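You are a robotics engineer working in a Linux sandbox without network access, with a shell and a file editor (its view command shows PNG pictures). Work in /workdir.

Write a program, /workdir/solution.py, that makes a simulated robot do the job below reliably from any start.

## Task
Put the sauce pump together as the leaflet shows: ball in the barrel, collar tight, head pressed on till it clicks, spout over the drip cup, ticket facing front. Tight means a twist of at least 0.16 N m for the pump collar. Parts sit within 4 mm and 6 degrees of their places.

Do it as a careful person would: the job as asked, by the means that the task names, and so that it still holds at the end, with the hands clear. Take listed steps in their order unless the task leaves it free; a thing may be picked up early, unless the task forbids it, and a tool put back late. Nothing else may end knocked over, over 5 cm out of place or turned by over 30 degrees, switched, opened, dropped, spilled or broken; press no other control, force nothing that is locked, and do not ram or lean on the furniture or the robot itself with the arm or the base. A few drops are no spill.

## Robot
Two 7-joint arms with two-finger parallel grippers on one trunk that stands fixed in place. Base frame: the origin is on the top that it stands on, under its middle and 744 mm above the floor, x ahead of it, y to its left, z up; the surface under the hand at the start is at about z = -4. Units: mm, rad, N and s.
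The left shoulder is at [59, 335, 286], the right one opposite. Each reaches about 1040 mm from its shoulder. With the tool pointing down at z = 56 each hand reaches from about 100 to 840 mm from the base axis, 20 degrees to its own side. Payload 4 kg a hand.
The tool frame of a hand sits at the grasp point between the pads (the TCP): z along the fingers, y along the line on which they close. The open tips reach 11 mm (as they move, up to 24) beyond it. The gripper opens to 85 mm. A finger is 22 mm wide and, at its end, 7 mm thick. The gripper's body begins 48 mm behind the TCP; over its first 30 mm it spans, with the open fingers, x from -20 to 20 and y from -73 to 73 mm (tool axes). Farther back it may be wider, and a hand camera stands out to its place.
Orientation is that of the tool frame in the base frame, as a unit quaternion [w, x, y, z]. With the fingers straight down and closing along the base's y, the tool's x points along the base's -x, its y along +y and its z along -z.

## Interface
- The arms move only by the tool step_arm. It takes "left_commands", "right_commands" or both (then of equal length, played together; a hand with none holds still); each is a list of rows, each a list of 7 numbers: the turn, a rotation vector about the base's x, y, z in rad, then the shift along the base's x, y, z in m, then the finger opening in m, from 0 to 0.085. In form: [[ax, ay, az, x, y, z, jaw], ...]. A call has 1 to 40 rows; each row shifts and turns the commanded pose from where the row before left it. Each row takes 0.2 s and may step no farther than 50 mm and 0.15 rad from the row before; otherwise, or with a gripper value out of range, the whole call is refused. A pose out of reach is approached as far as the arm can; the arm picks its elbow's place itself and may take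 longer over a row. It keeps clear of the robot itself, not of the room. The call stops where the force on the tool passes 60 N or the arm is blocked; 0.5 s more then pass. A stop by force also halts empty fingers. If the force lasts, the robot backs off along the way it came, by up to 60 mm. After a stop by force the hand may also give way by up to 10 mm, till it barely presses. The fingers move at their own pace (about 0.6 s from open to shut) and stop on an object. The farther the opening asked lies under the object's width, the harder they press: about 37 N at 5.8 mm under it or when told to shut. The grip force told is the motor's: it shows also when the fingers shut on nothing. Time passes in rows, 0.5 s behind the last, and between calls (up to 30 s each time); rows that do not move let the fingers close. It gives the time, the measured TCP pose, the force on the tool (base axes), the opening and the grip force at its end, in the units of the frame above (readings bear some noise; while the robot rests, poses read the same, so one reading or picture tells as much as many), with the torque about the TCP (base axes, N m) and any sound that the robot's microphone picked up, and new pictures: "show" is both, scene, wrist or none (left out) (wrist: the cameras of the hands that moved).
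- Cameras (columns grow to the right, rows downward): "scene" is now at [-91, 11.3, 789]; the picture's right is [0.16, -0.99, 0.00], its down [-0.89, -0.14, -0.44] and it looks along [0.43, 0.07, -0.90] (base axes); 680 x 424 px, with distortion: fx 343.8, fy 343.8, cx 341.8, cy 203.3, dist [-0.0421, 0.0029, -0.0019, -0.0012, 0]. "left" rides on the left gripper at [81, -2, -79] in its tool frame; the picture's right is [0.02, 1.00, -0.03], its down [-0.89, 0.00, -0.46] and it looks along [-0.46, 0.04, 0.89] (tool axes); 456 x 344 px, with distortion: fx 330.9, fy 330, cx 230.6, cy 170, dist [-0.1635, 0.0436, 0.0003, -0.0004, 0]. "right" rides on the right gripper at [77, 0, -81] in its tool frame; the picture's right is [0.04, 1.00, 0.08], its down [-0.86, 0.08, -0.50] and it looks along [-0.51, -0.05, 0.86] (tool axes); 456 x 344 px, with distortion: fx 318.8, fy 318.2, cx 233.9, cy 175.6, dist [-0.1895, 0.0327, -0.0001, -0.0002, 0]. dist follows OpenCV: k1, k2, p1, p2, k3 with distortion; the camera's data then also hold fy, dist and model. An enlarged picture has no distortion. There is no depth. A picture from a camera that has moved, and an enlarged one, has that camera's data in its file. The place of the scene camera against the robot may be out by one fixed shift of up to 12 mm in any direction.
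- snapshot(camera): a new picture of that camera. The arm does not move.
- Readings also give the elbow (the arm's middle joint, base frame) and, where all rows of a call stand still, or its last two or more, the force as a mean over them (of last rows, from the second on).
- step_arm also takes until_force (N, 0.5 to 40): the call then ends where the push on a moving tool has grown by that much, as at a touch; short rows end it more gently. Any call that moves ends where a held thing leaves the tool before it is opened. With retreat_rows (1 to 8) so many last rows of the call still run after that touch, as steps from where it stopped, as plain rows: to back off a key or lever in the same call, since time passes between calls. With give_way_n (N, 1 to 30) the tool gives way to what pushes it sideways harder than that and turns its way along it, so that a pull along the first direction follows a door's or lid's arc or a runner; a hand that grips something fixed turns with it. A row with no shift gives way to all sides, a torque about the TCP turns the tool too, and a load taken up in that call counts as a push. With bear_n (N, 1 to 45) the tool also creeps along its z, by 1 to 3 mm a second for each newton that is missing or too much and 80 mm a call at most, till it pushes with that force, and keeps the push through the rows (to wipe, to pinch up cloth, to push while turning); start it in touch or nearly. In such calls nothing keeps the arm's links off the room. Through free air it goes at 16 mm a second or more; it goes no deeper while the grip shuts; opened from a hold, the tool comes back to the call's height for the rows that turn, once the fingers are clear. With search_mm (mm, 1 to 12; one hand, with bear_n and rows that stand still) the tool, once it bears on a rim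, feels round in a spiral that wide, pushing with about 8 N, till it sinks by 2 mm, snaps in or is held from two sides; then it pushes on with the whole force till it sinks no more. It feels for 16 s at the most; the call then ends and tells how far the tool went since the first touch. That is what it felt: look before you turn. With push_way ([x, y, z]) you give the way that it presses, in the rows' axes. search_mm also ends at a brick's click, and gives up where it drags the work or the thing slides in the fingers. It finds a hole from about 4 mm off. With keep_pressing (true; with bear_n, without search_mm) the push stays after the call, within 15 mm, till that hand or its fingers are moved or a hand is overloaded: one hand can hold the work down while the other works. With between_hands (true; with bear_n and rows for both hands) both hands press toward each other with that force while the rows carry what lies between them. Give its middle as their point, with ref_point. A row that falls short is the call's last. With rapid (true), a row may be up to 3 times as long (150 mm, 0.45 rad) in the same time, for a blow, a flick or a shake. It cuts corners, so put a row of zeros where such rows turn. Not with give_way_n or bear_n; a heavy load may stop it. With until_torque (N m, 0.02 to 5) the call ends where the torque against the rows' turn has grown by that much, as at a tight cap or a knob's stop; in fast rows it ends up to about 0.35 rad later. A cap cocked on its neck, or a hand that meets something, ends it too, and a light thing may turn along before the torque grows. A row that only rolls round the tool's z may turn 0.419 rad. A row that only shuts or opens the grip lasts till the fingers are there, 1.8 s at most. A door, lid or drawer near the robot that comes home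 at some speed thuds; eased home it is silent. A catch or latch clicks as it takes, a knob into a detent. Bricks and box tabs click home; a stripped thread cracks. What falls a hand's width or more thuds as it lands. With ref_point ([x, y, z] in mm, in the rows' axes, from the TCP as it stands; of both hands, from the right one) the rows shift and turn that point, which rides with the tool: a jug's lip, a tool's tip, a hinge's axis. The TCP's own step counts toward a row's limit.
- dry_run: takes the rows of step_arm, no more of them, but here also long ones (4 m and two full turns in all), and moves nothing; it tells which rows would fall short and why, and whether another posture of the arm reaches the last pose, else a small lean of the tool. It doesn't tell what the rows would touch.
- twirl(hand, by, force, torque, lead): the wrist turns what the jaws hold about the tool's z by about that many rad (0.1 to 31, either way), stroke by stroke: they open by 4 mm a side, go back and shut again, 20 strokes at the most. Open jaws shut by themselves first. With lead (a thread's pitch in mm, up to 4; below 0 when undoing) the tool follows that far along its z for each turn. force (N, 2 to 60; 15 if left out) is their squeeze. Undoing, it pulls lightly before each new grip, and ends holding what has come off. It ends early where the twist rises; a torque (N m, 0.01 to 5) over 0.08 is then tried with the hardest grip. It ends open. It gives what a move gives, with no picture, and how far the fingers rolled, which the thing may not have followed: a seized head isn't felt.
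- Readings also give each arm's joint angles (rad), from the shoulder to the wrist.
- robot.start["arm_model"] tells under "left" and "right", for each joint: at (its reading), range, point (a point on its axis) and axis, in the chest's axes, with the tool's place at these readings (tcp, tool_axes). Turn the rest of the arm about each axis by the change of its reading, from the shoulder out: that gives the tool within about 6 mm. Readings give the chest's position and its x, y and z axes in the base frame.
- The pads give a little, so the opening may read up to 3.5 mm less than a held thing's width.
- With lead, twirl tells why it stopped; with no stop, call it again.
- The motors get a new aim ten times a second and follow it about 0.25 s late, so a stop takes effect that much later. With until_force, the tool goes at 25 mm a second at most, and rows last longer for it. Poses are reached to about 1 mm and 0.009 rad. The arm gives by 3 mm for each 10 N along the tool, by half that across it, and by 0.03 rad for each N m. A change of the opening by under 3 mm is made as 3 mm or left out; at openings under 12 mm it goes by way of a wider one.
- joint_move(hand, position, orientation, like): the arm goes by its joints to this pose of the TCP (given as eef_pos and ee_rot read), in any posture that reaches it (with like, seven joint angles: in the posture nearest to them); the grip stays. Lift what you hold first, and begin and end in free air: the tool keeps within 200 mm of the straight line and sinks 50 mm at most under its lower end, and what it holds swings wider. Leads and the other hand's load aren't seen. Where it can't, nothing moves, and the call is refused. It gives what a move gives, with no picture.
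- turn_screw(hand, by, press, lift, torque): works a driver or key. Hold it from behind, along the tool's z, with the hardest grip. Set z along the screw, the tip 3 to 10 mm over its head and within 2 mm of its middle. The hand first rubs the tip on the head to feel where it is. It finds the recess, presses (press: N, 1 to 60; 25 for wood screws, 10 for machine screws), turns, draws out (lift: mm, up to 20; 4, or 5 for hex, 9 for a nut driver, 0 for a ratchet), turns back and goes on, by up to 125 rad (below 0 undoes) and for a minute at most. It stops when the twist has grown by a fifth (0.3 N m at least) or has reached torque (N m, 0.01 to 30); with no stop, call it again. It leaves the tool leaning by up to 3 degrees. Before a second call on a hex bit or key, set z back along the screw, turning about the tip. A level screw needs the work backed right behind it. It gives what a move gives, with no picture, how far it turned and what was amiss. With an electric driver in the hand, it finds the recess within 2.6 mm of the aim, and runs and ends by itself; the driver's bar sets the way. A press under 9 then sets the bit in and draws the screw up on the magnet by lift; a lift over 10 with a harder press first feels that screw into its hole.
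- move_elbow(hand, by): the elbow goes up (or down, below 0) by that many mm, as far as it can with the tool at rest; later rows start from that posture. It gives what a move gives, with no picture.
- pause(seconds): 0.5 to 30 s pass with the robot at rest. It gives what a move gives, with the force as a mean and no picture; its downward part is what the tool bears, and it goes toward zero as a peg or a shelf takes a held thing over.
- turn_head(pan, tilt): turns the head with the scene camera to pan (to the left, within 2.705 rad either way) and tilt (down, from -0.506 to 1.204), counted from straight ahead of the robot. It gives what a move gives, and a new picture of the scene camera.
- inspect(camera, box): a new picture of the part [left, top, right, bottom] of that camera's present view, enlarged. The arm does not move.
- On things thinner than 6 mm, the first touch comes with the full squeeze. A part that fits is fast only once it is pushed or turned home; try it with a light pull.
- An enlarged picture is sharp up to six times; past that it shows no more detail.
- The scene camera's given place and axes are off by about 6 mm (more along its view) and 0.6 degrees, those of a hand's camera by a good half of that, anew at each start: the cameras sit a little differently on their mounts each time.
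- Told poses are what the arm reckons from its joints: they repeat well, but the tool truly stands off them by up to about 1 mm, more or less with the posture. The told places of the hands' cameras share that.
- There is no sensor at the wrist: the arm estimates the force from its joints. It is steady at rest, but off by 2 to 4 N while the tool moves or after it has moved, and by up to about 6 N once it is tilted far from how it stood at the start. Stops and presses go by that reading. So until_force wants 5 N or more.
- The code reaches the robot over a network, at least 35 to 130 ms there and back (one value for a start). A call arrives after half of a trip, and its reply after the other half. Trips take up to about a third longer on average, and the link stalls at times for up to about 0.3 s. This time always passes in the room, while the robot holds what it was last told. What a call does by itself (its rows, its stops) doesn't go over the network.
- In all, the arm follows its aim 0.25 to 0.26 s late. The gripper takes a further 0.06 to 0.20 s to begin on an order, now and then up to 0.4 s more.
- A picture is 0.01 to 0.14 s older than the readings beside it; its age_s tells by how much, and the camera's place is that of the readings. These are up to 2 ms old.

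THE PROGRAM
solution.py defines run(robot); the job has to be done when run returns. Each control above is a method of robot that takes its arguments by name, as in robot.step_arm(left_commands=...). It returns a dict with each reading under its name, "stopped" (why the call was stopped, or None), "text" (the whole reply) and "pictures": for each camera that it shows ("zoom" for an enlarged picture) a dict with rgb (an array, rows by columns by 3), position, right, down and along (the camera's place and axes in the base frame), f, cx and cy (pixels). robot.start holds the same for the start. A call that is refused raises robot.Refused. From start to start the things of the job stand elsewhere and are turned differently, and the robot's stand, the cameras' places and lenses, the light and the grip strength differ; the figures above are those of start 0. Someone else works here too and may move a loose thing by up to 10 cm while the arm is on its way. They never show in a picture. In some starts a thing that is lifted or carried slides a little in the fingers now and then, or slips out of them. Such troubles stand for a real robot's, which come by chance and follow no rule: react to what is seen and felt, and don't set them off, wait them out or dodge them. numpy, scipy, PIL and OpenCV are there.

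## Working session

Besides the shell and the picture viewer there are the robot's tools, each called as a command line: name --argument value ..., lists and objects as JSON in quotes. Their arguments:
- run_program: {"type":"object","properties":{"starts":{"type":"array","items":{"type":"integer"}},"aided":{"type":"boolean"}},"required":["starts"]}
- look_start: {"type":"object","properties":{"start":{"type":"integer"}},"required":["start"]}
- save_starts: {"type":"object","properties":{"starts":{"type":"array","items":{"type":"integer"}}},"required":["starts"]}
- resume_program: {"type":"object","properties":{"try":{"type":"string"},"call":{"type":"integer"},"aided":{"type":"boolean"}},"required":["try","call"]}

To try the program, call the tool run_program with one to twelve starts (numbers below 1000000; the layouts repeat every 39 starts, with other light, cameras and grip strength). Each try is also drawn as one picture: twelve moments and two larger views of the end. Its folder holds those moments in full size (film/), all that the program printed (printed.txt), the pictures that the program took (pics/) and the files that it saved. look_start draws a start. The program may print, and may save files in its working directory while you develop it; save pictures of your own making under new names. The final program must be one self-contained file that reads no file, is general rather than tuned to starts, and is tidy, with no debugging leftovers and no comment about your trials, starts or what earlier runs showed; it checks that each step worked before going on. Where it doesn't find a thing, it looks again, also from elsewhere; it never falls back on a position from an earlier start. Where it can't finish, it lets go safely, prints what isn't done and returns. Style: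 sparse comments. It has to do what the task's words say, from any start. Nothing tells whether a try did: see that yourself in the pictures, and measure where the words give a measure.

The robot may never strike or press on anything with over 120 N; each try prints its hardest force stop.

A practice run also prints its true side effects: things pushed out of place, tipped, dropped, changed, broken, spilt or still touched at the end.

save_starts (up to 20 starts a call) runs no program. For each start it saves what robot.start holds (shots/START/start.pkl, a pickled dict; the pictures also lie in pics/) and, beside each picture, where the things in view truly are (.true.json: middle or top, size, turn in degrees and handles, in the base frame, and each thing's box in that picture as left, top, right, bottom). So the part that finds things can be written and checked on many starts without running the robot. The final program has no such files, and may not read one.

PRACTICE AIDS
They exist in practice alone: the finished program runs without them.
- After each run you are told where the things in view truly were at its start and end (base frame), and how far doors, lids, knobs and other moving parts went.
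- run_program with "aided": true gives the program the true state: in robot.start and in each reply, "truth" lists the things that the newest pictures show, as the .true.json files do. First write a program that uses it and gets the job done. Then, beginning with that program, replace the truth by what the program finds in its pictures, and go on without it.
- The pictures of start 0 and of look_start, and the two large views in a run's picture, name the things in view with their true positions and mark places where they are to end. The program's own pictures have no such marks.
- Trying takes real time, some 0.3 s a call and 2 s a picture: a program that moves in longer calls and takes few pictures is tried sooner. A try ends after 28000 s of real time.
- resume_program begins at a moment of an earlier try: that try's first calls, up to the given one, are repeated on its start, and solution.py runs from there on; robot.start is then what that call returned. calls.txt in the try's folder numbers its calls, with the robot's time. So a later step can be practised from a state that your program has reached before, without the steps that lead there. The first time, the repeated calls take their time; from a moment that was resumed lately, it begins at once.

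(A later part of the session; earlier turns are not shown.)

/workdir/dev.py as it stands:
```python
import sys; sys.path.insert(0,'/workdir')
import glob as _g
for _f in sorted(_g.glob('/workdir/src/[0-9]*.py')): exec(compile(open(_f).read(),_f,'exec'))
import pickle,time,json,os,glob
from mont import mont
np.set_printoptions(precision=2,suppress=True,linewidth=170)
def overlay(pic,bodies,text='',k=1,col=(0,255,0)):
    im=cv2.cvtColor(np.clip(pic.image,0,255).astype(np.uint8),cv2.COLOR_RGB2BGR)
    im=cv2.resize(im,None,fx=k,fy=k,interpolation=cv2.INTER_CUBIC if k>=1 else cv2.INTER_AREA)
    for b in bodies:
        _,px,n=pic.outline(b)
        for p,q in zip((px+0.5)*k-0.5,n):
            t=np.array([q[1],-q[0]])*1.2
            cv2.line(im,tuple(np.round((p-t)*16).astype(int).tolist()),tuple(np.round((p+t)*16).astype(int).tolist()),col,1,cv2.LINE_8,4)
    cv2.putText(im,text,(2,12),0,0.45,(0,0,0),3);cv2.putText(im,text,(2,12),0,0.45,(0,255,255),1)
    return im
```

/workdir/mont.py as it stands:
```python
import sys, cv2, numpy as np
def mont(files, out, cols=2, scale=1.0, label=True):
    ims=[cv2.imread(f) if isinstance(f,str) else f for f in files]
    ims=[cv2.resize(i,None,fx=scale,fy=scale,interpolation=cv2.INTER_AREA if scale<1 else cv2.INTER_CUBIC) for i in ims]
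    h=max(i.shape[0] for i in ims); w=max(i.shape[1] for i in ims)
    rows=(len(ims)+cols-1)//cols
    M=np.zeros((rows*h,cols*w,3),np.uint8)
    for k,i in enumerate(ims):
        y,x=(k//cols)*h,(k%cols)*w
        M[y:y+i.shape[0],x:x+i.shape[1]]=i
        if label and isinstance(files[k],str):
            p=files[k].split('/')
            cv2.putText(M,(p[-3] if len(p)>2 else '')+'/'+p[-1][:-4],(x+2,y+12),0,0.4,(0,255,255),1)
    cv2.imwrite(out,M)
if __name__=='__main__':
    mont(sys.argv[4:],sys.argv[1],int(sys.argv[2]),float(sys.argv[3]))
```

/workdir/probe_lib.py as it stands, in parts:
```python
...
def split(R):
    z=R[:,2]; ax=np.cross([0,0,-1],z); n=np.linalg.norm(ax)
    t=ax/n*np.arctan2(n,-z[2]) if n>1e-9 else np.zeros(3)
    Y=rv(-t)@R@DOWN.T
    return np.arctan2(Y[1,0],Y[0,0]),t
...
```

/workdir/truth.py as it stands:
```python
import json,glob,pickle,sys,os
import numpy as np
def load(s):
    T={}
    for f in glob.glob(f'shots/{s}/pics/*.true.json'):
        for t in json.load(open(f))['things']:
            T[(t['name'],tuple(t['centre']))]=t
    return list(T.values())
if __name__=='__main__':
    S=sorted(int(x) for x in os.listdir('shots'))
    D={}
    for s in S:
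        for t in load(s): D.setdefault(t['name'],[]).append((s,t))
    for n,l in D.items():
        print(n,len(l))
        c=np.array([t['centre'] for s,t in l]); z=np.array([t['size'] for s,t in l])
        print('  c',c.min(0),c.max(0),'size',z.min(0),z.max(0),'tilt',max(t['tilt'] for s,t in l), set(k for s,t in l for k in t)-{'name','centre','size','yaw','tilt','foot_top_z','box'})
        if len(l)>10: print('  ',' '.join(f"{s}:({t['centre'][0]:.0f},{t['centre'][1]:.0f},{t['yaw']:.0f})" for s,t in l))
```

View /workdir/v/a.png

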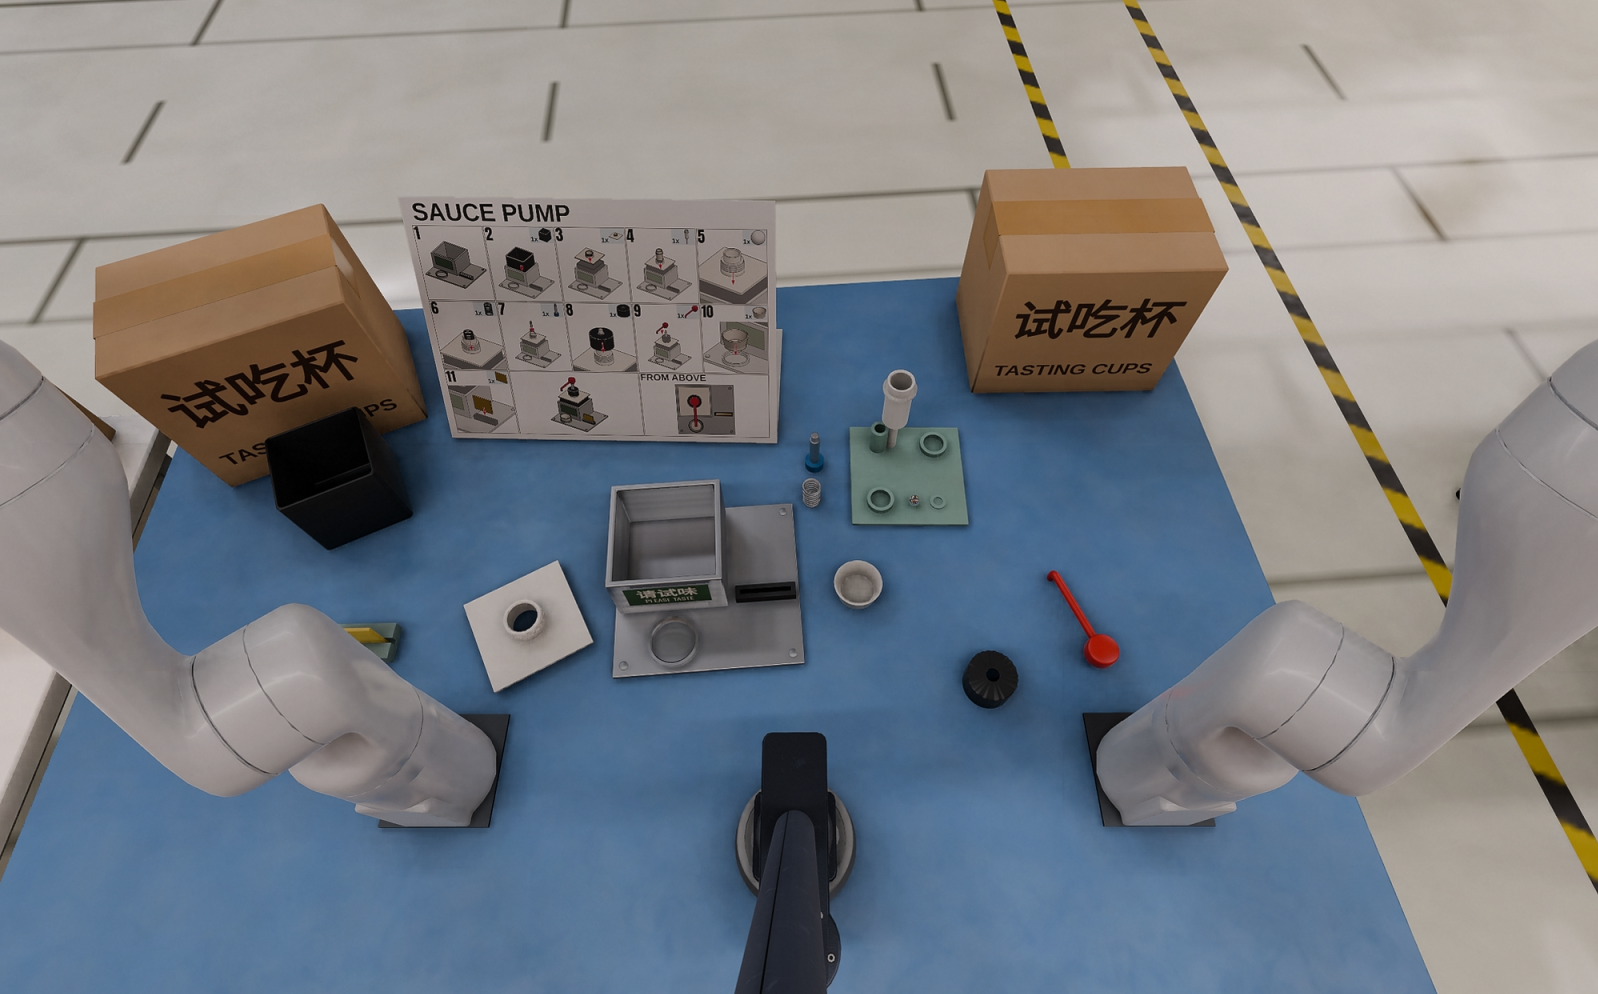

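View /workdir/v/b.png

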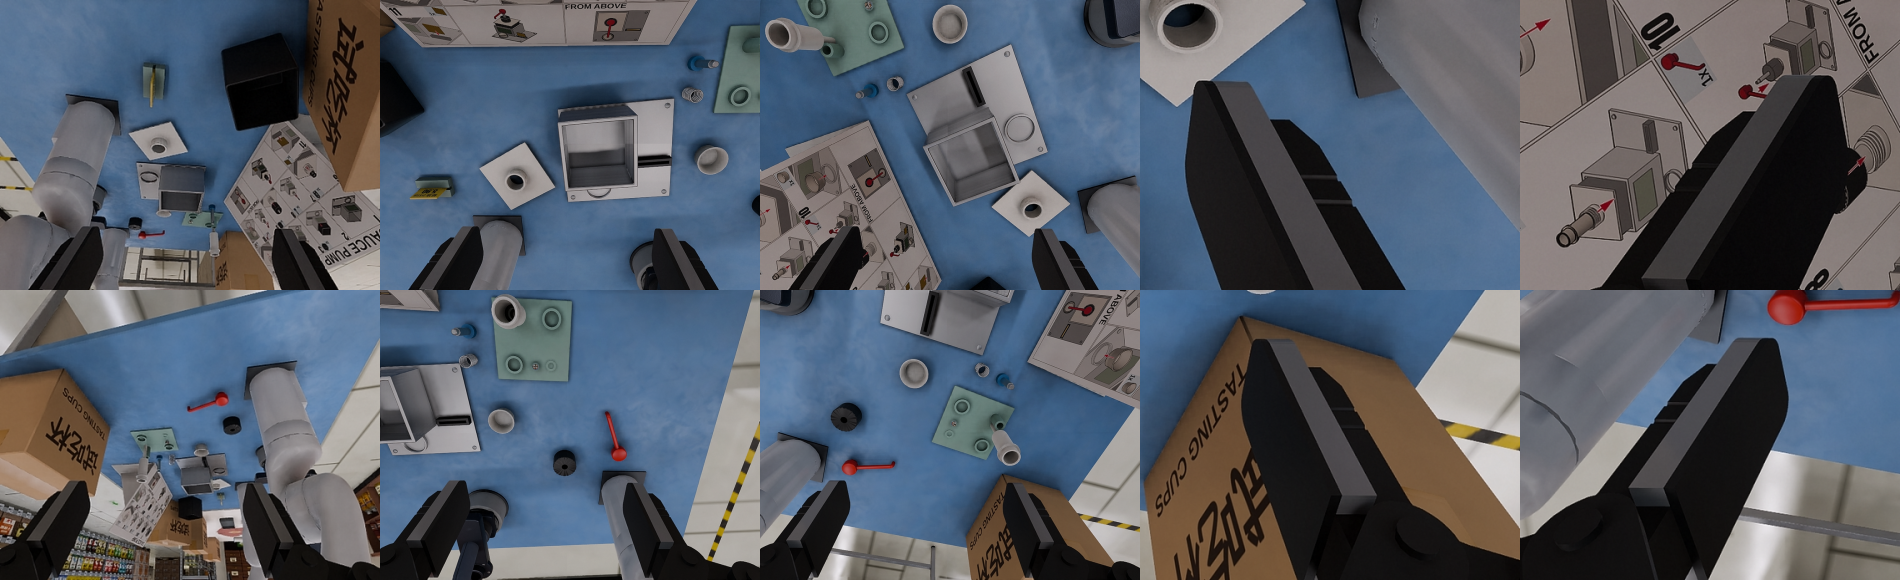

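run_program --starts '[39,40,42,43,44,45,46,47,48,49,50,51]' --aided true

```text
start 39: the program ran to its end; ended at 51 s after 51 calls; force stops 0; side effects: none; picture: runs/016_start39/film.png
truly, at the start (base frame, mm): square sauce pot middle [421.0, 352.0, 45.0], turned -25.0 degrees; sauce pot lid middle [225.0, 323.0, 10.0], turned -176.0 degrees; pump barrel middle [436.0, -41.0, 64.0], turned -121.0 degrees; valve ball middle [370.0, -92.0, 8.0], turned 73.0 degrees; pump spring middle [150.0, 214.0, 13.0], turned -60.0 degrees; pump plunger middle [396.0, -234.0, 29.0], turned -157.0 degrees; drip cup middle [205.0, -68.0, 8.0], turned -104.0 degrees; oyster sauce ticket middle [314.0, 524.0, 23.0], turned 71.0 degrees; pump collar middle [106.0, 84.0, 11.0], turned -159.0 degrees; pump head middle [284.0, -221.0, 9.0], turned -71.0 degrees; tasting cups carton middle [714.0, 575.0, 92.0], turned -100.0 degrees; ticket rest middle [314.0, 524.0, 3.0], turned -109.0 degrees; leaflet middle [600.0, 99.0, 132.0], turned -100.0 degrees; draining board middle [376.0, -82.0, 17.0], turned -90.0 degrees
truly, at the end (base frame, mm): square sauce pot middle [421.0, 352.0, 45.0], turned -25.0 degrees; sauce pot lid middle [225.0, 323.0, 10.0], turned -176.0 degrees; pump barrel middle [436.0, -41.0, 64.0], turned -121.0 degrees; valve ball middle [370.0, -92.0, 8.0], turned 73.0 degrees; pump spring middle [150.0, 214.0, 13.0], turned -60.0 degrees; pump plunger middle [396.0, -234.0, 29.0], turned -157.0 degrees; drip cup middle [205.0, -68.0, 8.0], turned -104.0 degrees; oyster sauce ticket middle [314.0, 524.0, 23.0], turned 71.0 degrees; pump collar middle [106.0, 84.0, 11.0], turned -159.0 degrees; pump head middle [284.0,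 -221.0, 9.0], turned -71.0 degrees; ticket rest middle [314.0, 524.0, 3.0], turned -109.0 degrees

start 40: the program ran to its end; ended at 50 s after 51 calls; force stops 0; side effects: none; picture: runs/016_start40/film.png
truly, at the start (base frame, mm): square sauce pot middle [314.0, 216.0, 46.0], turned 136.0 degrees; sauce pot lid middle [114.0, 125.0, 8.0], turned 12.0 degrees; pump barrel middle [425.0, -206.0, 66.0], turned -109.0 degrees; valve ball middle [353.0, -202.0, 6.0], turned -14.0 degrees; pump spring middle [180.0, -37.0, 11.0], turned 175.0 degrees; pump plunger middle [474.0, -156.0, 28.0], turned 34.0 degrees; drip cup middle [168.0, -321.0, 7.0], turned -82.0 degrees; oyster sauce ticket middle [304.0, 388.0, 22.0], turned 96.0 degrees; pump collar middle [132.0, -93.0, 10.0], turned 0.0 degrees; pump head middle [356.0, -362.0, 7.0], turned -65.0 degrees; leaflet middle [524.0, 98.0, 125.0], turned -88.0 degrees; tasting cups carton middle [624.0, -438.0, 96.0], turned -95.0 degrees; draining board middle [375.0, -206.0, 16.0], turned -86.0 degrees
truly, at the end (base frame, mm): square sauce pot middle [314.0, 216.0, 46.0], turned 136.0 degrees; sauce pot lid middle [114.0, 125.0, 8.0], turned 12.0 degrees; pump barrel middle [425.0, -206.0, 66.0], turned -109.0 degrees; valve ball middle [353.0, -202.0, 6.0], turned -14.0 degrees; pump spring middle [180.0, -37.0, 11.0], turned 175.0 degrees; pump plunger middle [474.0, -156.0, 28.0], turned 34.0 degrees; drip cup middle [168.0, -321.0, 7.0], turned -82.0 degrees; oyster sauce ticket middle [304.0, 388.0, 22.0], turned 96.0 degrees; pump collar middle [132.0, -93.0, 10.0], turned 0.0 degrees; pump head middle [356.0, -362.0, 7.0], turned -65.0 degrees; ticket rest middle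 [304.0, 388.0, 2.0], turned -84.0 degrees; child shirts carton middle [467.0, 853.0, 100.0], turned -89.0 degrees; tasting cups carton middle [574.0, 461.0, 96.0], turned -91.0 degrees

start 42: the program ran to its end; ended at 57 s after 52 calls; force stops 0; side effects: none; picture: runs/016_start42/film.png
truly, at the start (base frame, mm): square sauce pot middle [406.0, 344.0, 49.0], turned 117.0 degrees; sauce pot lid middle [218.0, 387.0, 14.0], turned -13.0 degrees; pump barrel middle [325.0, -117.0, 68.0], turned -163.0 degrees; valve ball middle [227.0, -144.0, 14.0], turned -57.0 degrees; pump spring middle [93.0, 121.0, 16.0], turned -62.0 degrees; pump plunger middle [239.0, -13.0, 32.0], turned 165.0 degrees; drip cup middle [145.0, -30.0, 12.0], turned 118.0 degrees; oyster sauce ticket middle [335.0, 524.0, 27.0], turned 113.0 degrees; pump collar middle [92.0, -126.0, 15.0], turned -119.0 degrees; pump head middle [82.0, -233.0, 13.0], turned -77.0 degrees; leaflet middle [502.0, 40.0, 123.0], turned -91.0 degrees; tasting cups carton middle [538.0, -338.0, 107.0], turned -102.0 degrees; draining board middle [278.0, -121.0, 21.0], turned -100.0 degrees; tasting cups carton middle [569.0, 585.0, 107.0], turned -128.0 degrees; ticket rest middle [335.0, 524.0, 7.0], turned -67.0 degrees
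truly, at the end (base frame, mm): square sauce pot middle [406.0, 344.0, 49.0], turned 117.0 degrees; sauce pot lid middle [218.0, 387.0, 14.0], turned -13.0 degrees; pump barrel middle [325.0, -117.0, 68.0], turned -163.0 degrees; valve ball middle [227.0, -144.0, 14.0], turned -57.0 degrees; pump spring middle [93.0, 121.0, 16.0], turned -62.0 degrees; pump plunger middle [239.0, -13.0, 32.0], turned 165.0 degrees; drip cup middle [145.0, -30.0, 12.0], turned 118.0 degrees; oyster sauce ticket middle [335.0, 524.0, 27.0], turned 113.0 degrees; pump collar middle [92.0, -126.0, 15.0], turned -119.0 degrees; pump head middle [82.0, -233.0, 13.0], turned -77.0 degrees; ticket rest middle [335.0, 524.0, 7.0], turned -67.0 degrees; tasting cups carton middle [569.0, 585.0, 107.0], turned -128.0 degrees

start 43: the program ran to its end; ended at 53 s after 51 calls; force stops 0; side effects: none; picture: runs/016_start43/film.png
truly, at the start (base frame, mm): square sauce pot middle [377.0, 2.0, 45.0], turned 30.0 degrees; sauce pot lid middle [99.0, -113.0, 10.0], turned -93.0 degrees; pump barrel middle [405.0, -392.0, 64.0], turned -157.0 degrees; valve ball middle [344.0, -379.0, 8.0], turned 178.0 degrees; pump spring middle [490.0, -194.0, 13.0], turned 150.0 degrees; pump plunger middle [291.0, -535.0, 29.0], turned -174.0 degrees; drip cup middle [236.0, -466.0, 9.0], turned -99.0 degrees; oyster sauce ticket middle [384.0, 211.0, 23.0], turned 80.0 degrees; pump collar middle [204.0, -321.0, 11.0], turned -103.0 degrees; pump head middle [421.0, -572.0, 9.0], turned -24.0 degrees; leaflet middle [627.0, -127.0, 139.0], turned -88.0 degrees; tasting cups carton middle [693.0, -583.0, 92.0], turned -94.0 degrees; draining board middle [389.0, -387.0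, 18.0], turned -92.0 degrees
truly, at the end (base frame, mm): square sauce pot middle [377.0, 2.0, 45.0], turned 30.0 degrees; sauce pot lid middle [99.0, -113.0, 10.0], turned -93.0 degrees; pump barrel middle [405.0, -392.0, 64.0], turned -157.0 degrees; valve ball middle [344.0, -379.0, 8.0], turned 178.0 degrees; pump spring middle [490.0, -194.0, 13.0], turned 150.0 degrees; pump plunger middle [291.0, -535.0, 29.0], turned -174.0 degrees; drip cup middle [236.0, -466.0, 9.0], turned -99.0 degrees; oyster sauce ticket middle [384.0, 211.0, 23.0], turned 80.0 degrees; pump collar middle [204.0, -321.0, 11.0], turned -103.0 degrees; pump head middle [421.0, -572.0, 9.0], turned -24.0 degrees; child shirts carton middle [485.0, 673.0, 94.0], turned -87.0 degrees; folded red t-shirt middle [40.0, 794.0, 48.0], turned -86.0 degrees; folded red t-shirt middle [36.0, 795.0, 27.0], turned -85.0 degrees; folded red t-shirt middle [35.0, 790.0, 7.0], turned -87.0 degrees; draining board middle [389.0, -387.0, 18.0], turned -92.0 degrees

start 44: the program ran to its end; ended at 54 s after 52 calls; force stops 0; side effects: none; picture: runs/016_start44/film.png
truly, at the start (base frame, mm): square sauce pot middle [415.0, 289.0, 47.0], turned -160.0 degrees; sauce pot lid middle [104.0, 170.0, 12.0], turned -126.0 degrees; pump barrel middle [460.0, -193.0, 67.0], turned 145.0 degrees; valve ball middle [380.0, -206.0, 10.0], turned 132.0 degrees; pump spring middle [485.0, -88.0, 15.0], turned -113.0 degrees; pump plunger middle [307.0, -70.0, 36.0], turned 146.0 degrees; drip cup middle [220.0, -20.0, 10.0], turned -86.0 degrees; oyster sauce ticket middle [357.0, 409.0, 25.0], turned 111.0 degrees; pump collar middle [104.0, -197.0, 13.0], turned -83.0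 degrees; pump head middle [243.0, -384.0, 11.0], turned 62.0 degrees; tasting cups carton middle [672.0, -385.0, 92.0], turned -89.0 degrees; draining board middle [399.0, -202.0, 19.0], turned -90.0 degrees; leaflet middle [627.0, 24.0, 124.0], turned -93.0 degrees
truly, at the end (base frame, mm): square sauce pot middle [415.0, 289.0, 47.0], turned -160.0 degrees; sauce pot lid middle [104.0, 170.0, 12.0], turned -126.0 degrees; pump barrel middle [460.0, -193.0, 67.0], turned 145.0 degrees; valve ball middle [380.0, -206.0, 10.0], turned 132.0 degrees; pump spring middle [485.0, -88.0, 15.0], turned -113.0 degrees; pump plunger middle [307.0, -70.0, 36.0], turned 146.0 degrees; drip cup middle [220.0, -20.0, 10.0], turned -86.0 degrees; oyster sauce ticket middle [357.0, 409.0, 25.0], turned 111.0 degrees; pump collar middle [104.0, -197.0, 13.0], turned -83.0 degrees; pump head middle [243.0, -384.0, 11.0], turned 62.0 degrees; ticket rest middle [357.0, 409.0, 5.0], turned -69.0 degrees

start 45: the program ran to its end; ended at 58 s after 52 calls; force stops 0; side effects: none; picture: runs/016_start45/film.png
truly, at the start (base frame, mm): square sauce pot middle [669.0, 129.0, 44.0], turned -102.0 degrees; sauce pot lid middle [389.0, 341.0, 7.0], turned 119.0 degrees; pump barrel middle [289.0, -74.0, 64.0], turned 73.0 degrees; valve ball middle [191.0, -40.0, 5.0], turned -84.0 degrees; pump spring middle [374.0, 200.0, 16.0], turned -114.0 degrees; pump plunger middle [340.0, -112.0, 27.0], turned -41.0 degrees; drip cup middle [113.0, -117.0, 6.0], turned -117.0 degrees; oyster sauce ticket middle [670.0, 355.0, 21.0], turned 88.0 degrees; pump collar middle [143.0, 40.0, 8.0], turned -94.0 degrees; pump head middle [218.0, -224.0, 6.0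], turned -167.0 degrees; leaflet middle [517.0, -143.0, 128.0], turned -123.0 degrees; draining board middle [250.0, -57.0, 15.0], turned -137.0 degrees; ticket rest middle [670.0, 355.0, 0.0], turned -92.0 degrees; tasting cups carton middle [291.0, -434.0, 95.0], turned -119.0 degrees
truly, at the end (base frame, mm): square sauce pot middle [669.0, 129.0, 44.0], turned -102.0 degrees; sauce pot lid middle [389.0, 341.0, 7.0], turned 119.0 degrees; pump barrel middle [289.0, -74.0, 64.0], turned 73.0 degrees; valve ball middle [191.0, -40.0, 5.0], turned -84.0 degrees; pump spring middle [374.0, 200.0, 16.0], turned -114.0 degrees; pump plunger middle [340.0, -112.0, 27.0], turned -41.0 degrees; drip cup middle [113.0, -117.0, 6.0], turned -117.0 degrees; oyster sauce ticket middle [670.0, 355.0, 21.0], turned 88.0 degrees; pump collar middle [143.0, 40.0, 8.0], turned -94.0 degrees; pump head middle [218.0, -224.0, 6.0], turned -167.0 degrees; tasting cups carton middle [291.0, -434.0, 95.0], turned -119.0 degrees

start 46: the program ran to its end; ended at 54 s after 52 calls; force stops 0; side effects: none; picture: runs/016_start46/film.png
truly, at the start (base frame, mm): square sauce pot middle [370.0, 361.0, 44.0], turned 159.0 degrees; pump barrel middle [400.0, -43.0, 64.0], turned 22.0 degrees; valve ball middle [305.0, -82.0, 5.0], turned 134.0 degrees; pump spring middle [424.0, -230.0, 10.0], turned 60.0 degrees; pump plunger middle [270.0, 120.0, 33.0], turned -41.0 degrees; drip cup middle [183.0, -154.0, 5.0], turned -87.0 degrees; oyster sauce ticket middle [338.0, 517.0, 21.0], turned 63.0 degrees; pump collar middle [126.0, 7.0, 8.0], turned -102.0 degrees; pump head middle [234.0, -227.0, 6.0], turned -89.0 degrees; leaflet middle [598.0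, 109.0, 127.0], turned -95.0 degrees; tasting cups carton middle [607.0, -302.0, 89.0], turned -105.0 degrees; draining board middle [357.0, -75.0, 15.0], turned -94.0 degrees; ticket rest middle [338.0, 517.0, 0.0], turned -117.0 degrees; tasting cups carton middle [610.0, 624.0, 89.0], turned -80.0 degrees
truly, at the end (base frame, mm): square sauce pot middle [370.0, 361.0, 44.0], turned 159.0 degrees; sauce pot lid middle [128.0, 463.0, 7.0], turned -102.0 degrees; pump barrel middle [400.0, -43.0, 64.0], turned 22.0 degrees; valve ball middle [305.0, -82.0, 5.0], turned 134.0 degrees; pump spring middle [424.0, -230.0, 10.0], turned 60.0 degrees; pump plunger middle [270.0, 120.0, 33.0], turned -41.0 degrees; drip cup middle [183.0, -154.0, 5.0], turned -87.0 degrees; oyster sauce ticket middle [338.0, 517.0, 21.0], turned 63.0 degrees; pump collar middle [126.0, 7.0, 8.0], turned -102.0 degrees; pump head middle [234.0, -227.0, 6.0], turned -89.0 degrees; ticket rest middle [338.0, 517.0, 0.0], turned -117.0 degrees

start 47: the program ran to its end; ended at 52 s after 51 calls; force stops 0; side effects: none; picture: runs/016_start47/film.png
truly, at the start (base frame, mm): square sauce pot middle [403.0, 215.0, 42.0], turned 10.0 degrees; sauce pot lid middle [219.0, 4.0, 5.0], turned -80.0 degrees; pump barrel middle [481.0, -325.0, 62.0], turned 162.0 degrees; valve ball middle [415.0, -420.0, 3.0], turned 95.0 degrees; pump spring middle [297.0, -474.0, 8.0], turned 52.0 degrees; drip cup middle [190.0, -318.0, 3.0], turned -48.0 degrees; oyster sauce ticket middle [224.0, 160.0, 19.0], turned 136.0 degrees; pump collar middle [326.0, -371.0, 6.0], turned 15.0 degrees; pump head middle [457.0, -499.0, 4.0], turned -122.0 degrees; leaflet middle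 [649.0, -126.0, 117.0], turned -80.0 degrees; tasting cups carton middle [647.0, -573.0, 95.0], turned -29.0 degrees; draining board middle [456.0, -373.0, 13.0], turned -95.0 degrees; tasting cups carton middle [562.0, 316.0, 95.0], turned -48.0 degrees
truly, at the end (base frame, mm): square sauce pot middle [403.0, 215.0, 42.0], turned 10.0 degrees; sauce pot lid middle [219.0, 4.0, 5.0], turned -80.0 degrees; pump barrel middle [481.0, -325.0, 62.0], turned 162.0 degrees; valve ball middle [415.0, -420.0, 3.0], turned 95.0 degrees; pump spring middle [297.0, -474.0, 8.0], turned 52.0 degrees; pump plunger middle [100.0, -434.0, 25.0], turned -157.0 degrees; drip cup middle [190.0, -318.0, 3.0], turned -48.0 degrees; oyster sauce ticket middle [224.0, 160.0, 19.0], turned 136.0 degrees; pump collar middle [326.0, -371.0, 6.0], turned 15.0 degrees; pump head middle [457.0, -499.0, 4.0], turned -122.0 degrees; child shirts carton middle [449.0, 696.0, 86.0], turned -86.0 degrees; folded red t-shirt middle [1.0, 803.0, 42.0], turned -84.0 degrees

start 48: the program ran to its end; ended at 57 s after 52 calls; force stops 0; side effects: none; picture: runs/016_start48/film.png
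truly, at the start (base frame, mm): square sauce pot middle [366.0, 277.0, 40.0], turned -2.0 degrees; sauce pot lid middle [142.0, 156.0, 5.0], turned -61.0 degrees; pump barrel middle [419.0, -107.0, 59.0], turned -118.0 degrees; valve ball middle [341.0, -199.0, 3.0], turned -19.0 degrees; pump spring middle [381.0, -108.0, 13.0], turned 167.0 degrees; pump plunger middle [174.0, 16.0, 24.0], turned 167.0 degrees; drip cup middle [222.0, -214.0, 4.0], turned -99.0 degrees; oyster sauce ticket middle [319.0, 478.0, 18.0], turned 87.0 degrees; pump collar middle [175.0, -143.0, 6.0], turned -96.0 degrees; pump head middle [340.0, -325.0, 4.0], turned -73.0 degrees; leaflet middle [584.0, 34.0, 131.0], turned -91.0 degrees; tasting cups carton middle [628.0, -346.0, 96.0], turned -91.0 degrees; draining board middle [379.0, -152.0, 13.0], turned -95.0 degrees
truly, at the end (base frame, mm): square sauce pot middle [366.0, 277.0, 40.0], turned -2.0 degrees; sauce pot lid middle [142.0, 156.0, 5.0], turned -61.0 degrees; pump barrel middle [419.0, -107.0, 59.0], turned -118.0 degrees; valve ball middle [341.0, -199.0, 3.0], turned -19.0 degrees; pump spring middle [381.0, -108.0, 13.0], turned 167.0 degrees; pump plunger middle [174.0, 16.0, 24.0], turned 167.0 degrees; drip cup middle [222.0, -214.0, 4.0], turned -99.0 degrees; oyster sauce ticket middle [319.0, 478.0, 18.0], turned 87.0 degrees; pump collar middle [175.0, -143.0, 6.0], turned -96.0 degrees; pump head middle [340.0, -325.0, 4.0], turned -73.0 degrees; ticket rest middle [319.0, 478.0, -1.0], turned -93.0 degrees

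start 49: the program ran to its end; ended at 58 s after 52 calls; force stops 0; side effects: none; picture: runs/016_start49/film.png
truly, at the start (base frame, mm): square sauce pot middle [433.0, 541.0, 42.0], turned 113.0 degrees; sauce pot lid middle [278.0, 335.0, 6.0], turned 5.0 degrees; pump barrel middle [439.0, -48.0, 61.0], turned -68.0 degrees; valve ball middle [359.0, -85.0, 5.0], turned 8.0 degrees; pump spring middle [152.0, 9.0, 9.0], turned -106.0 degrees; pump plunger middle [319.0, 125.0, 31.0], turned -132.0 degrees; drip cup middle [153.0, -135.0, 5.0], turned -72.0 degrees; pump collar middle [358.0, 178.0, 13.0], turned 61.0 degrees; pump head middle [363.0, -236.0, 6.0], turned -77.0 degrees; draining board middle [391.0, -62.0, 14.0], turned -77.0 degrees; leaflet middle [597.0, 102.0, 126.0], turned -86.0 degrees; tasting cups carton middle [577.0, 628.0, 89.0], turned -71.0 degrees
truly, at the end (base frame, mm): square sauce pot middle [433.0, 541.0, 42.0], turned 113.0 degrees; sauce pot lid middle [278.0, 335.0, 6.0], turned 5.0 degrees; pump barrel middle [439.0, -48.0, 61.0], turned -68.0 degrees; pump spring middle [152.0, 9.0, 9.0], turned -106.0 degrees; pump plunger middle [319.0, 125.0, 31.0], turned -132.0 degrees; drip cup middle [153.0, -135.0, 5.0], turned -72.0 degrees; oyster sauce ticket middle [145.0, 477.0, 20.0], turned 74.0 degrees; pump collar middle [358.0, 178.0, 13.0], turned 61.0 degrees; pump head middle [363.0, -236.0, 6.0], turned -77.0 degrees; ticket rest middle [145.0, 477.0, 0.0], turned -106.0 degrees; tasting cups carton middle [577.0, 628.0, 89.0], turned -71.0 degrees

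start 50: the program ran to its end; ended at 49 s after 51 calls; force stops 0; side effects: none; picture: runs/016_start50/film.png
truly, at the start (base frame, mm): square sauce pot middle [431.0, 174.0, 42.0], turned 67.0 degrees; sauce pot lid middle [168.0, 182.0, 5.0], turned 152.0 degrees; pump barrel middle [473.0, -285.0, 62.0], turned -130.0 degrees; valve ball middle [344.0, -314.0, 3.0], turned 57.0 degrees; pump spring middle [164.0, -114.0, 8.0], turned 55.0 degrees; pump plunger middle [373.0, -154.0, 31.0], turned -28.0 degrees; drip cup middle [247.0, -281.0, 4.0], turned -43.0 degrees; oyster sauce ticket middle [318.0, 216.0, 19.0], turned 94.0 degrees; pump collar middle [120.0, -202.0, 6.0], turned -109.0 degrees; pump head middle [397.0, -466.0, 4.0], turned -8.0 degrees; tasting cups carton middle [582.0, -530.0, 84.0], turned -138.0 degrees; leaflet middle [589.0, -32.0, 115.0], turned -96.0 degrees; draining board middle [407.0, -314.0, 13.0], turned -107.0 degrees; tasting cups carton middle [671.0, 365.0, 84.0], turned -75.0 degrees; ticket rest middle [318.0, 216.0, -2.0], turned -86.0 degrees
truly, at the end (base frame, mm): square sauce pot middle [431.0, 174.0, 42.0], turned 67.0 degrees; sauce pot lid middle [168.0, 182.0, 5.0], turned 152.0 degrees; pump barrel middle [473.0, -285.0, 62.0], turned -130.0 degrees; valve ball middle [344.0, -314.0, 3.0], turned 57.0 degrees; pump spring middle [164.0, -114.0, 8.0], turned 55.0 degrees; pump plunger middle [373.0, -154.0, 31.0], turned -28.0 degrees; drip cup middle [247.0, -281.0, 4.0], turned -43.0 degrees; oyster sauce ticket middle [318.0, 216.0, 19.0], turned 94.0 degrees; pump collar middle [120.0, -202.0, 6.0], turned -109.0 degrees; pump head middle [397.0, -466.0, 4.0],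 turned -8.0 degrees; tasting cups carton middle [582.0, -530.0, 84.0], turned -138.0 degrees

start 51: the program ran to its end; ended at 56 s after 52 calls; force stops 0; side effects: none; picture: runs/016_start51/film.png
truly, at the start (base frame, mm): square sauce pot middle [507.0, 253.0, 47.0], turned 27.0 degrees; sauce pot lid middle [231.0, 349.0, 10.0], turned -34.0 degrees; pump barrel middle [435.0, -119.0, 67.0], turned 161.0 degrees; valve ball middle [356.0, -189.0, 8.0], turned 92.0 degrees; pump spring middle [359.0, 4.0, 19.0], turned 124.0 degrees; pump plunger middle [56.0, -148.0, 30.0], turned -164.0 degrees; drip cup middle [271.0, -198.0, 9.0], turned -98.0 degrees; oyster sauce ticket middle [381.0, 429.0, 24.0], turned 66.0 degrees; pump collar middle [144.0, -70.0, 11.0], turned -92.0 degrees; pump head middle [297.0, -280.0, 9.0], turned -80.0 degrees; tasting cups carton middle [621.0, -409.0, 101.0], turned -92.0 degrees; draining board middle [412.0, -145.0, 18.0], turned -86.0 degrees; leaflet middle [635.0, -54.0, 126.0], turned -92.0 degrees; ticket rest middle [381.0, 429.0, 4.0], turned -114.0 degrees
truly, at the end (base frame, mm): square sauce pot middle [507.0, 253.0, 47.0], turned 27.0 degrees; sauce pot lid middle [231.0, 349.0, 10.0], turned -34.0 degrees; pump barrel middle [435.0, -119.0, 67.0], turned 161.0 degrees; valve ball middle [356.0, -189.0, 8.0], turned 92.0 degrees; pump spring middle [359.0, 4.0, 19.0], turned 124.0 degrees; pump plunger middle [56.0, -148.0, 30.0], turned -164.0 degrees; drip cup middle [271.0, -198.0, 9.0], turned -98.0 degrees; oyster sauce ticket middle [381.0, 429.0, 24.0], turned 66.0 degrees; pump collar middle [144.0, -70.0, 11.0], turned -92.0 degrees; pump head middle [297.0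, -280.0, 9.0], turned -80.0 degrees; ticket rest middle [381.0, 429.0, 4.0], turned -114.0 degrees
```

run_program --starts '[52,53,54,55,56,57]' --aided true

```text
start 52: the program ran to its end; ended at 57 s after 52 calls; force stops 0; side effects: none; picture: runs/017_start52/film.png
truly, at the start (base frame, mm): square sauce pot middle [373.0, 257.0, 49.0], turned -78.0 degrees; sauce pot lid middle [512.0, 371.0, 11.0], turned -36.0 degrees; pump barrel middle [407.0, -122.0, 69.0], turned -69.0 degrees; valve ball middle [341.0, -158.0, 9.0], turned 148.0 degrees; pump spring middle [145.0, 173.0, 14.0], turned -131.0 degrees; pump plunger middle [384.0, 54.0, 37.0], turned 37.0 degrees; drip cup middle [225.0, -179.0, 10.0], turned -85.0 degrees; oyster sauce ticket middle [215.0, 346.0, 25.0], turned 59.0 degrees; pump collar middle [112.0, -81.0, 12.0], turned -171.0 degrees; pump head middle [257.0, -263.0, 10.0], turned -78.0 degrees; leaflet middle [622.0, 18.0, 137.0], turned -101.0 degrees; draining board middle [360.0, -147.0, 19.0], turned -103.0 degrees; tasting cups carton middle [698.0, 478.0, 89.0], turned -86.0 degrees; ticket rest middle [215.0, 346.0, 4.0], turned -121.0 degrees
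truly, at the end (base frame, mm): square sauce pot middle [373.0, 257.0, 49.0], turned -78.0 degrees; sauce pot lid middle [512.0, 371.0, 11.0], turned -36.0 degrees; pump barrel middle [407.0, -122.0, 69.0], turned -69.0 degrees; pump spring middle [145.0, 173.0, 14.0], turned -131.0 degrees; pump plunger middle [384.0, 54.0, 37.0], turned 37.0 degrees; drip cup middle [225.0, -179.0, 10.0], turned -85.0 degrees; oyster sauce ticket middle [215.0, 346.0, 25.0], turned 59.0 degrees; pump collar middle [112.0, -81.0, 12.0], turned -171.0 degrees; pump head middle [257.0, -263.0, 10.0], turned -78.0 degrees; ticket rest middle [215.0, 346.0, 4.0], turned -121.0 degrees

start 53: the program ran to its end; ended at 54 s after 52 calls; force stops 0; side effects: none; picture: runs/017_start53/film.png
truly, at the start (base frame, mm): square sauce pot middle [471.0, 461.0, 42.0], turned 2.0 degrees; sauce pot lid middle [327.0, 324.0, 7.0], turned -172.0 degrees; pump barrel middle [411.0, -74.0, 61.0], turned -145.0 degrees; valve ball middle [368.0, -147.0, 5.0], turned -68.0 degrees; pump spring middle [495.0, 11.0, 10.0], turned 70.0 degrees; pump plunger middle [460.0, -214.0, 1.0], turned -127.0 degrees; drip cup middle [196.0, -164.0, 5.0], turned 130.0 degrees; oyster sauce ticket middle [209.0, 407.0, 20.0], turned 87.0 degrees; pump collar middle [169.0, 29.0, 8.0], turned 36.0 degrees; pump head middle [293.0, -290.0, 6.0], turned -95.0 degrees; leaflet middle [645.0, 145.0, 119.0], turned -84.0 degrees; draining board middle [390.0, -103.0, 14.0], turned -68.0 degrees; tasting cups carton middle [622.0, 588.0, 99.0], turned -62.0 degrees; tasting cups carton middle [622.0, -347.0, 99.0], turned -55.0 degrees
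truly, at the end (base frame, mm): square sauce pot middle [471.0, 461.0, 42.0], turned 2.0 degrees; sauce pot lid middle [327.0, 324.0, 7.0], turned -172.0 degrees; pump barrel middle [411.0, -74.0, 61.0], turned -145.0 degrees; valve ball middle [368.0, -147.0, 5.0], turned -68.0 degrees; pump spring middle [495.0, 11.0, 10.0], turned 70.0 degrees; pump plunger middle [460.0, -214.0, 1.0], turned -127.0 degrees; drip cup middle [196.0, -164.0, 5.0], turned 130.0 degrees; oyster sauce ticket middle [209.0, 407.0, 20.0], turned 87.0 degrees; pump collar middle [169.0, 29.0, 8.0], turned 36.0 degrees; pump head middle [293.0, -290.0, 6.0], turned -95.0 degrees; ticket rest middle [209.0, 407.0, 0.0], turned -93.0 degrees

start 54: the program ran to its end; ended at 55 s after 52 calls; force stops 0; side effects: none; picture: runs/017_start54/film.png
truly, at the start (base frame, mm): square sauce pot middle [413.0, 356.0, 39.0], turned 166.0 degrees; sauce pot lid middle [352.0, 169.0, 4.0], turned 92.0 degrees; pump barrel middle [375.0, -229.0, 58.0], turned 44.0 degrees; pump spring middle [361.0, -158.0, 7.0], turned -128.0 degrees; pump plunger middle [295.0, -317.0, 23.0], turned -79.0 degrees; drip cup middle [169.0, -283.0, 3.0], turned 95.0 degrees; oyster sauce ticket middle [220.0, 306.0, 17.0], turned 89.0 degrees; pump collar middle [162.0, -102.0, 6.0], turned -56.0 degrees; pump head middle [328.0, -425.0, 4.0], turned -73.0 degrees; leaflet middle [539.0, 56.0, 132.0], turned -90.0 degrees; tasting cups carton middle [561.0, -451.0, 94.0], turned -61.0 degrees; draining board middle [337.0, -237.0, 12.0], turned -91.0 degrees; tasting cups carton middle [604.0, 454.0, 94.0], turned -67.0 degrees
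truly, at the end (base frame, mm): square sauce pot middle [413.0, 356.0, 39.0], turned 166.0 degrees; sauce pot lid middle [352.0, 169.0, 4.0], turned 92.0 degrees; pump barrel middle [375.0, -229.0, 58.0], turned 44.0 degrees; valve ball middle [300.0, -269.0, 3.0], turned 173.0 degrees; pump spring middle [361.0, -158.0, 7.0], turned -128.0 degrees; pump plunger middle [295.0, -317.0, 23.0], turned -79.0 degrees; drip cup middle [169.0, -283.0, 3.0], turned 95.0 degrees; oyster sauce ticket middle [220.0, 306.0, 17.0], turned 89.0 degrees; pump collar middle [162.0, -102.0, 6.0], turned -56.0 degrees; pump head middle [328.0, -425.0, 4.0], turned -73.0 degrees; child shirts carton middle [502.0, 826.0, 84.0], turned -92.0 degrees; tasting cups carton middle [561.0, -451.0, 94.0], turned -61.0 degrees

start 55: the program ran to its end; ended at 48 s after 51 calls; force stops 0; side effects: none; picture: runs/017_start55/film.png
truly, at the start (base frame, mm): square sauce pot middle [305.0, 122.0, 42.0], turned -56.0 degrees; sauce pot lid middle [-11.0, 137.0, 6.0], turned 69.0 degrees; pump barrel middle [376.0, -289.0, 62.0], turned -131.0 degrees; valve ball middle [272.0, -385.0, 4.0], turned -89.0 degrees; pump spring middle [92.0, -159.0, 9.0], turned 142.0 degrees; pump plunger middle [286.0, -133.0, 31.0], turned 57.0 degrees; drip cup middle [155.0, -274.0, 5.0], turned -99.0 degrees; oyster sauce ticket middle [243.0, 287.0, 20.0], turned 48.0 degrees; pump collar middle [154.0, -375.0, 7.0], turned -6.0 degrees; pump head middle [251.0, -462.0, 5.0], turned -79.0 degrees; tasting cups carton middle [498.0, -541.0, 92.0], turned -119.0 degrees; leaflet middle [559.0, -15.0, 119.0], turned -99.0 degrees; draining board middle [326.0, -342.0,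 14.0], turned -82.0 degrees
truly, at the end (base frame, mm): square sauce pot middle [305.0, 122.0, 42.0], turned -56.0 degrees; sauce pot lid middle [-11.0, 137.0, 6.0], turned 69.0 degrees; pump barrel middle [376.0, -289.0, 62.0], turned -131.0 degrees; valve ball middle [272.0, -385.0, 4.0], turned -89.0 degrees; pump spring middle [92.0, -159.0, 9.0], turned 142.0 degrees; pump plunger middle [286.0, -133.0, 31.0], turned 57.0 degrees; drip cup middle [155.0, -274.0, 5.0], turned -99.0 degrees; oyster sauce ticket middle [243.0, 287.0, 20.0], turned 48.0 degrees; pump collar middle [154.0, -375.0, 7.0], turned -6.0 degrees; pump head middle [251.0, -462.0, 5.0], turned -79.0 degrees; tasting cups carton middle [498.0, -541.0, 92.0], turned -119.0 degrees; child shirts carton middle [521.0, 742.0, 90.0], turned -96.0 degrees; draining board middle [326.0, -342.0, 14.0], turned -82.0 degrees

start 56: the program ran to its end; ended at 54 s after 52 calls; force stops 0; side effects: none; picture: runs/017_start56/film.png
truly, at the start (base frame, mm): square sauce pot middle [325.0, 196.0, 43.0], turned 13.0 degrees; sauce pot lid middle [163.0, 176.0, 7.0], turned -9.0 degrees; pump barrel middle [415.0, -187.0, 62.0], turned 73.0 degrees; valve ball middle [355.0, -253.0, 5.0], turned -108.0 degrees; pump spring middle [347.0, 81.0, 10.0], turned -4.0 degrees; pump plunger middle [556.0, -283.0, 26.0], turned 36.0 degrees; drip cup middle [178.0, -195.0, 6.0], turned -78.0 degrees; oyster sauce ticket middle [267.0, 358.0, 20.0], turned 31.0 degrees; pump collar middle [192.0, -109.0, 8.0], turned -61.0 degrees; pump head middle [363.0, -377.0, 6.0], turned -81.0 degrees; tasting cups carton middle [606.0, -468.0, 93.0], turned -96.0 degrees; draining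 board middle [383.0, -244.0, 15.0], turned -85.0 degrees; leaflet middle [630.0, 3.0, 135.0], turned -91.0 degrees; ticket rest middle [267.0, 358.0, 1.0], turned -149.0 degrees
truly, at the end (base frame, mm): square sauce pot middle [325.0, 196.0, 43.0], turned 13.0 degrees; sauce pot lid middle [163.0, 176.0, 7.0], turned -9.0 degrees; pump barrel middle [415.0, -187.0, 62.0], turned 73.0 degrees; valve ball middle [355.0, -253.0, 5.0], turned -108.0 degrees; pump spring middle [347.0, 81.0, 10.0], turned -4.0 degrees; pump plunger middle [556.0, -283.0, 26.0], turned 36.0 degrees; drip cup middle [178.0, -195.0, 6.0], turned -78.0 degrees; oyster sauce ticket middle [267.0, 358.0, 20.0], turned 31.0 degrees; pump collar middle [192.0, -109.0, 8.0], turned -61.0 degrees; pump head middle [363.0, -377.0, 6.0], turned -81.0 degrees; ticket rest middle [267.0, 358.0, 1.0], turned -149.0 degrees

start 57: the program ran to its end; ended at 54 s after 52 calls; force stops 0; side effects: none; picture: runs/017_start57/film.png
truly, at the start (base frame, mm): square sauce pot middle [335.0, 325.0, 41.0], turned -37.0 degrees; sauce pot lid middle [389.0, 497.0, 6.0], turned 19.0 degrees; pump barrel middle [414.0, -76.0, 60.0], turned 16.0 degrees; valve ball middle [306.0, -155.0, 4.0], turned -148.0 degrees; pump spring middle [104.0, 149.0, 9.0], turned 132.0 degrees; pump plunger middle [331.0, 20.0, 25.0], turned 75.0 degrees; drip cup middle [105.0, -11.0, 5.0], turned 98.0 degrees; pump collar middle [199.0, -150.0, 7.0], turned -72.0 degrees; pump head middle [375.0, -233.0, 5.0], turned -121.0 degrees; leaflet middle [559.0, 94.0, 134.0], turned -91.0 degrees; draining board middle [360.0, -111.0, 14.0], turned -89.0 degrees; tasting cups carton middle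 [510.0, 622.0, 100.0], turned -69.0 degrees; tasting cups carton middle [636.0, -294.0, 100.0], turned -87.0 degrees
truly, at the end (base frame, mm): square sauce pot middle [335.0, 325.0, 41.0], turned -37.0 degrees; sauce pot lid middle [389.0, 497.0, 6.0], turned 19.0 degrees; pump barrel middle [414.0, -76.0, 60.0], turned 16.0 degrees; pump spring middle [104.0, 149.0, 9.0], turned 132.0 degrees; pump plunger middle [331.0, 20.0, 25.0], turned 75.0 degrees; drip cup middle [105.0, -11.0, 5.0], turned 98.0 degrees; pump collar middle [199.0, -150.0, 7.0], turned -72.0 degrees; pump head middle [375.0, -233.0, 5.0], turned -121.0 degrees; tasting cups carton middle [510.0, 622.0, 100.0], turned -69.0 degrees; ticket rest middle [114.0, 415.0, 0.0], turned -86.0 degrees
```

```bash
cd /workdir && ls runs | tail -20 | tr '\n' ' '
```

```text
015_start19 015_start2 016_start39 016_start40 016_start42 016_start43 016_start44 016_start45 016_start46 016_start47 016_start48 016_start49 016_start50 016_start51 017_start52 017_start53 017_start54 017_start55 017_start56 017_start57 
```

```bash
cd /workdir
cat > ds.py <<'E'
from dev import *
import truth as _t
NM={'square sauce pot':'pot','sauce pot lid':'lid','pump barrel':'barrel','valve ball':'ball','pump spring':'spring','pump plunger':'plunger','drip cup':'cup','oyster sauce ticket':'ticket','pump collar':'collar','pump head':'head','ticket rest':'rest','draining board':'board','leaflet':'leaflet','tasting cups carton':'carton','child shirts carton':'carton'}
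RUNS={int(d.split('start')[1])%39:d for d in sorted(glob.glob('/workdir/runs/01[567]_start*'))}
def load(l):
    S,D=pickle.load(open(RUNS[l]+'/data.pkl','rb')); T={}
    L=_t.load(l)
    for r in [S]+[d[3] for d in D]:
        t=r.get('truth',[]); L+=t['things'] if isinstance(t,dict) else t
    for t in L:
        n=NM.get(t['name'])
        if n=='carton': n+=('X' if 'child' in t['name'] else 'L' if t['centre'][1]>0 else 'R')
        if n: T[n]=t
    return S,D,T
E
python3 - <<'E'
from ds import *
ims=[]
for l in range(20):
    S,D,T=load(l); d=D[0][2]
    if l==0: print(str(D[0][3]['truth'])[:400])
    print(l,d['rgb'].shape,round(d['f']),set(NM.values())-set(T)-{'carton'},end='; ')
    ims.append(cv2.resize(d['rgb'][...,::-1],(480,300),interpolation=cv2.INTER_AREA))
mont(ims,'v/a.png',4)
E
```

```text
[{'name': 'square sauce pot', 'centre': [421.0, 352.0, 45.0], 'size': [98.0, 98.0, 99.0], 'yaw': -25.0, 'tilt': 0, 'foot_top_z': [-4.0, 95.0]}, {'name': 'sauce pot lid', 'centre': [225.0, 323.0, 10.0], 'size': [106.0, 106.0, 28.0], 'yaw': -176.0, 'tilt': 0, 'foot_top_z': [-4.0, 24.0]}, {'name': 'pump barrel', 'centre': [436.0, -41.0, 64.0], 'size': [37.0, 37.0, 126.0], 'yaw': -121.0, 'tilt': 0, 'f
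0 (1257, 2020, 3) 1013 set(); 1 (1246, 2004, 3) 1035 set(); 2 (1250, 2009, 3) 986 {'rest', 'ball'}; 3 (1267, 2037, 3) 1075 set(); 4 (1234, 1984, 3) 984 set(); 5 (1261, 2027, 3) 996 set(); 6 (1248, 2007, 3) 996 set(); 7 (1256, 2019, 3) 1001 set(); 8 (1260, 2026, 3) 1124 set(); 9 (1243, 1998, 3) 990 set(); 10 (1246, 2003, 3) 991 set(); 11 (1246, 2003, 3) 994 set(); 12 (1249, 2008, 3) 986 set(); 13 (1247, 2004, 3) 993 set(); 14 (1262, 2029, 3) 1096 set(); 15 (1248, 2006, 3) 1015 set(); 16 (1241, 1995, 3) 990 set(); 17 (1257, 2021, 3) 1071 set(); 18 (1255, 2018, 3) 1014 set(); 19 (1243, 1998, 3) 984 {'rest'}; 
```

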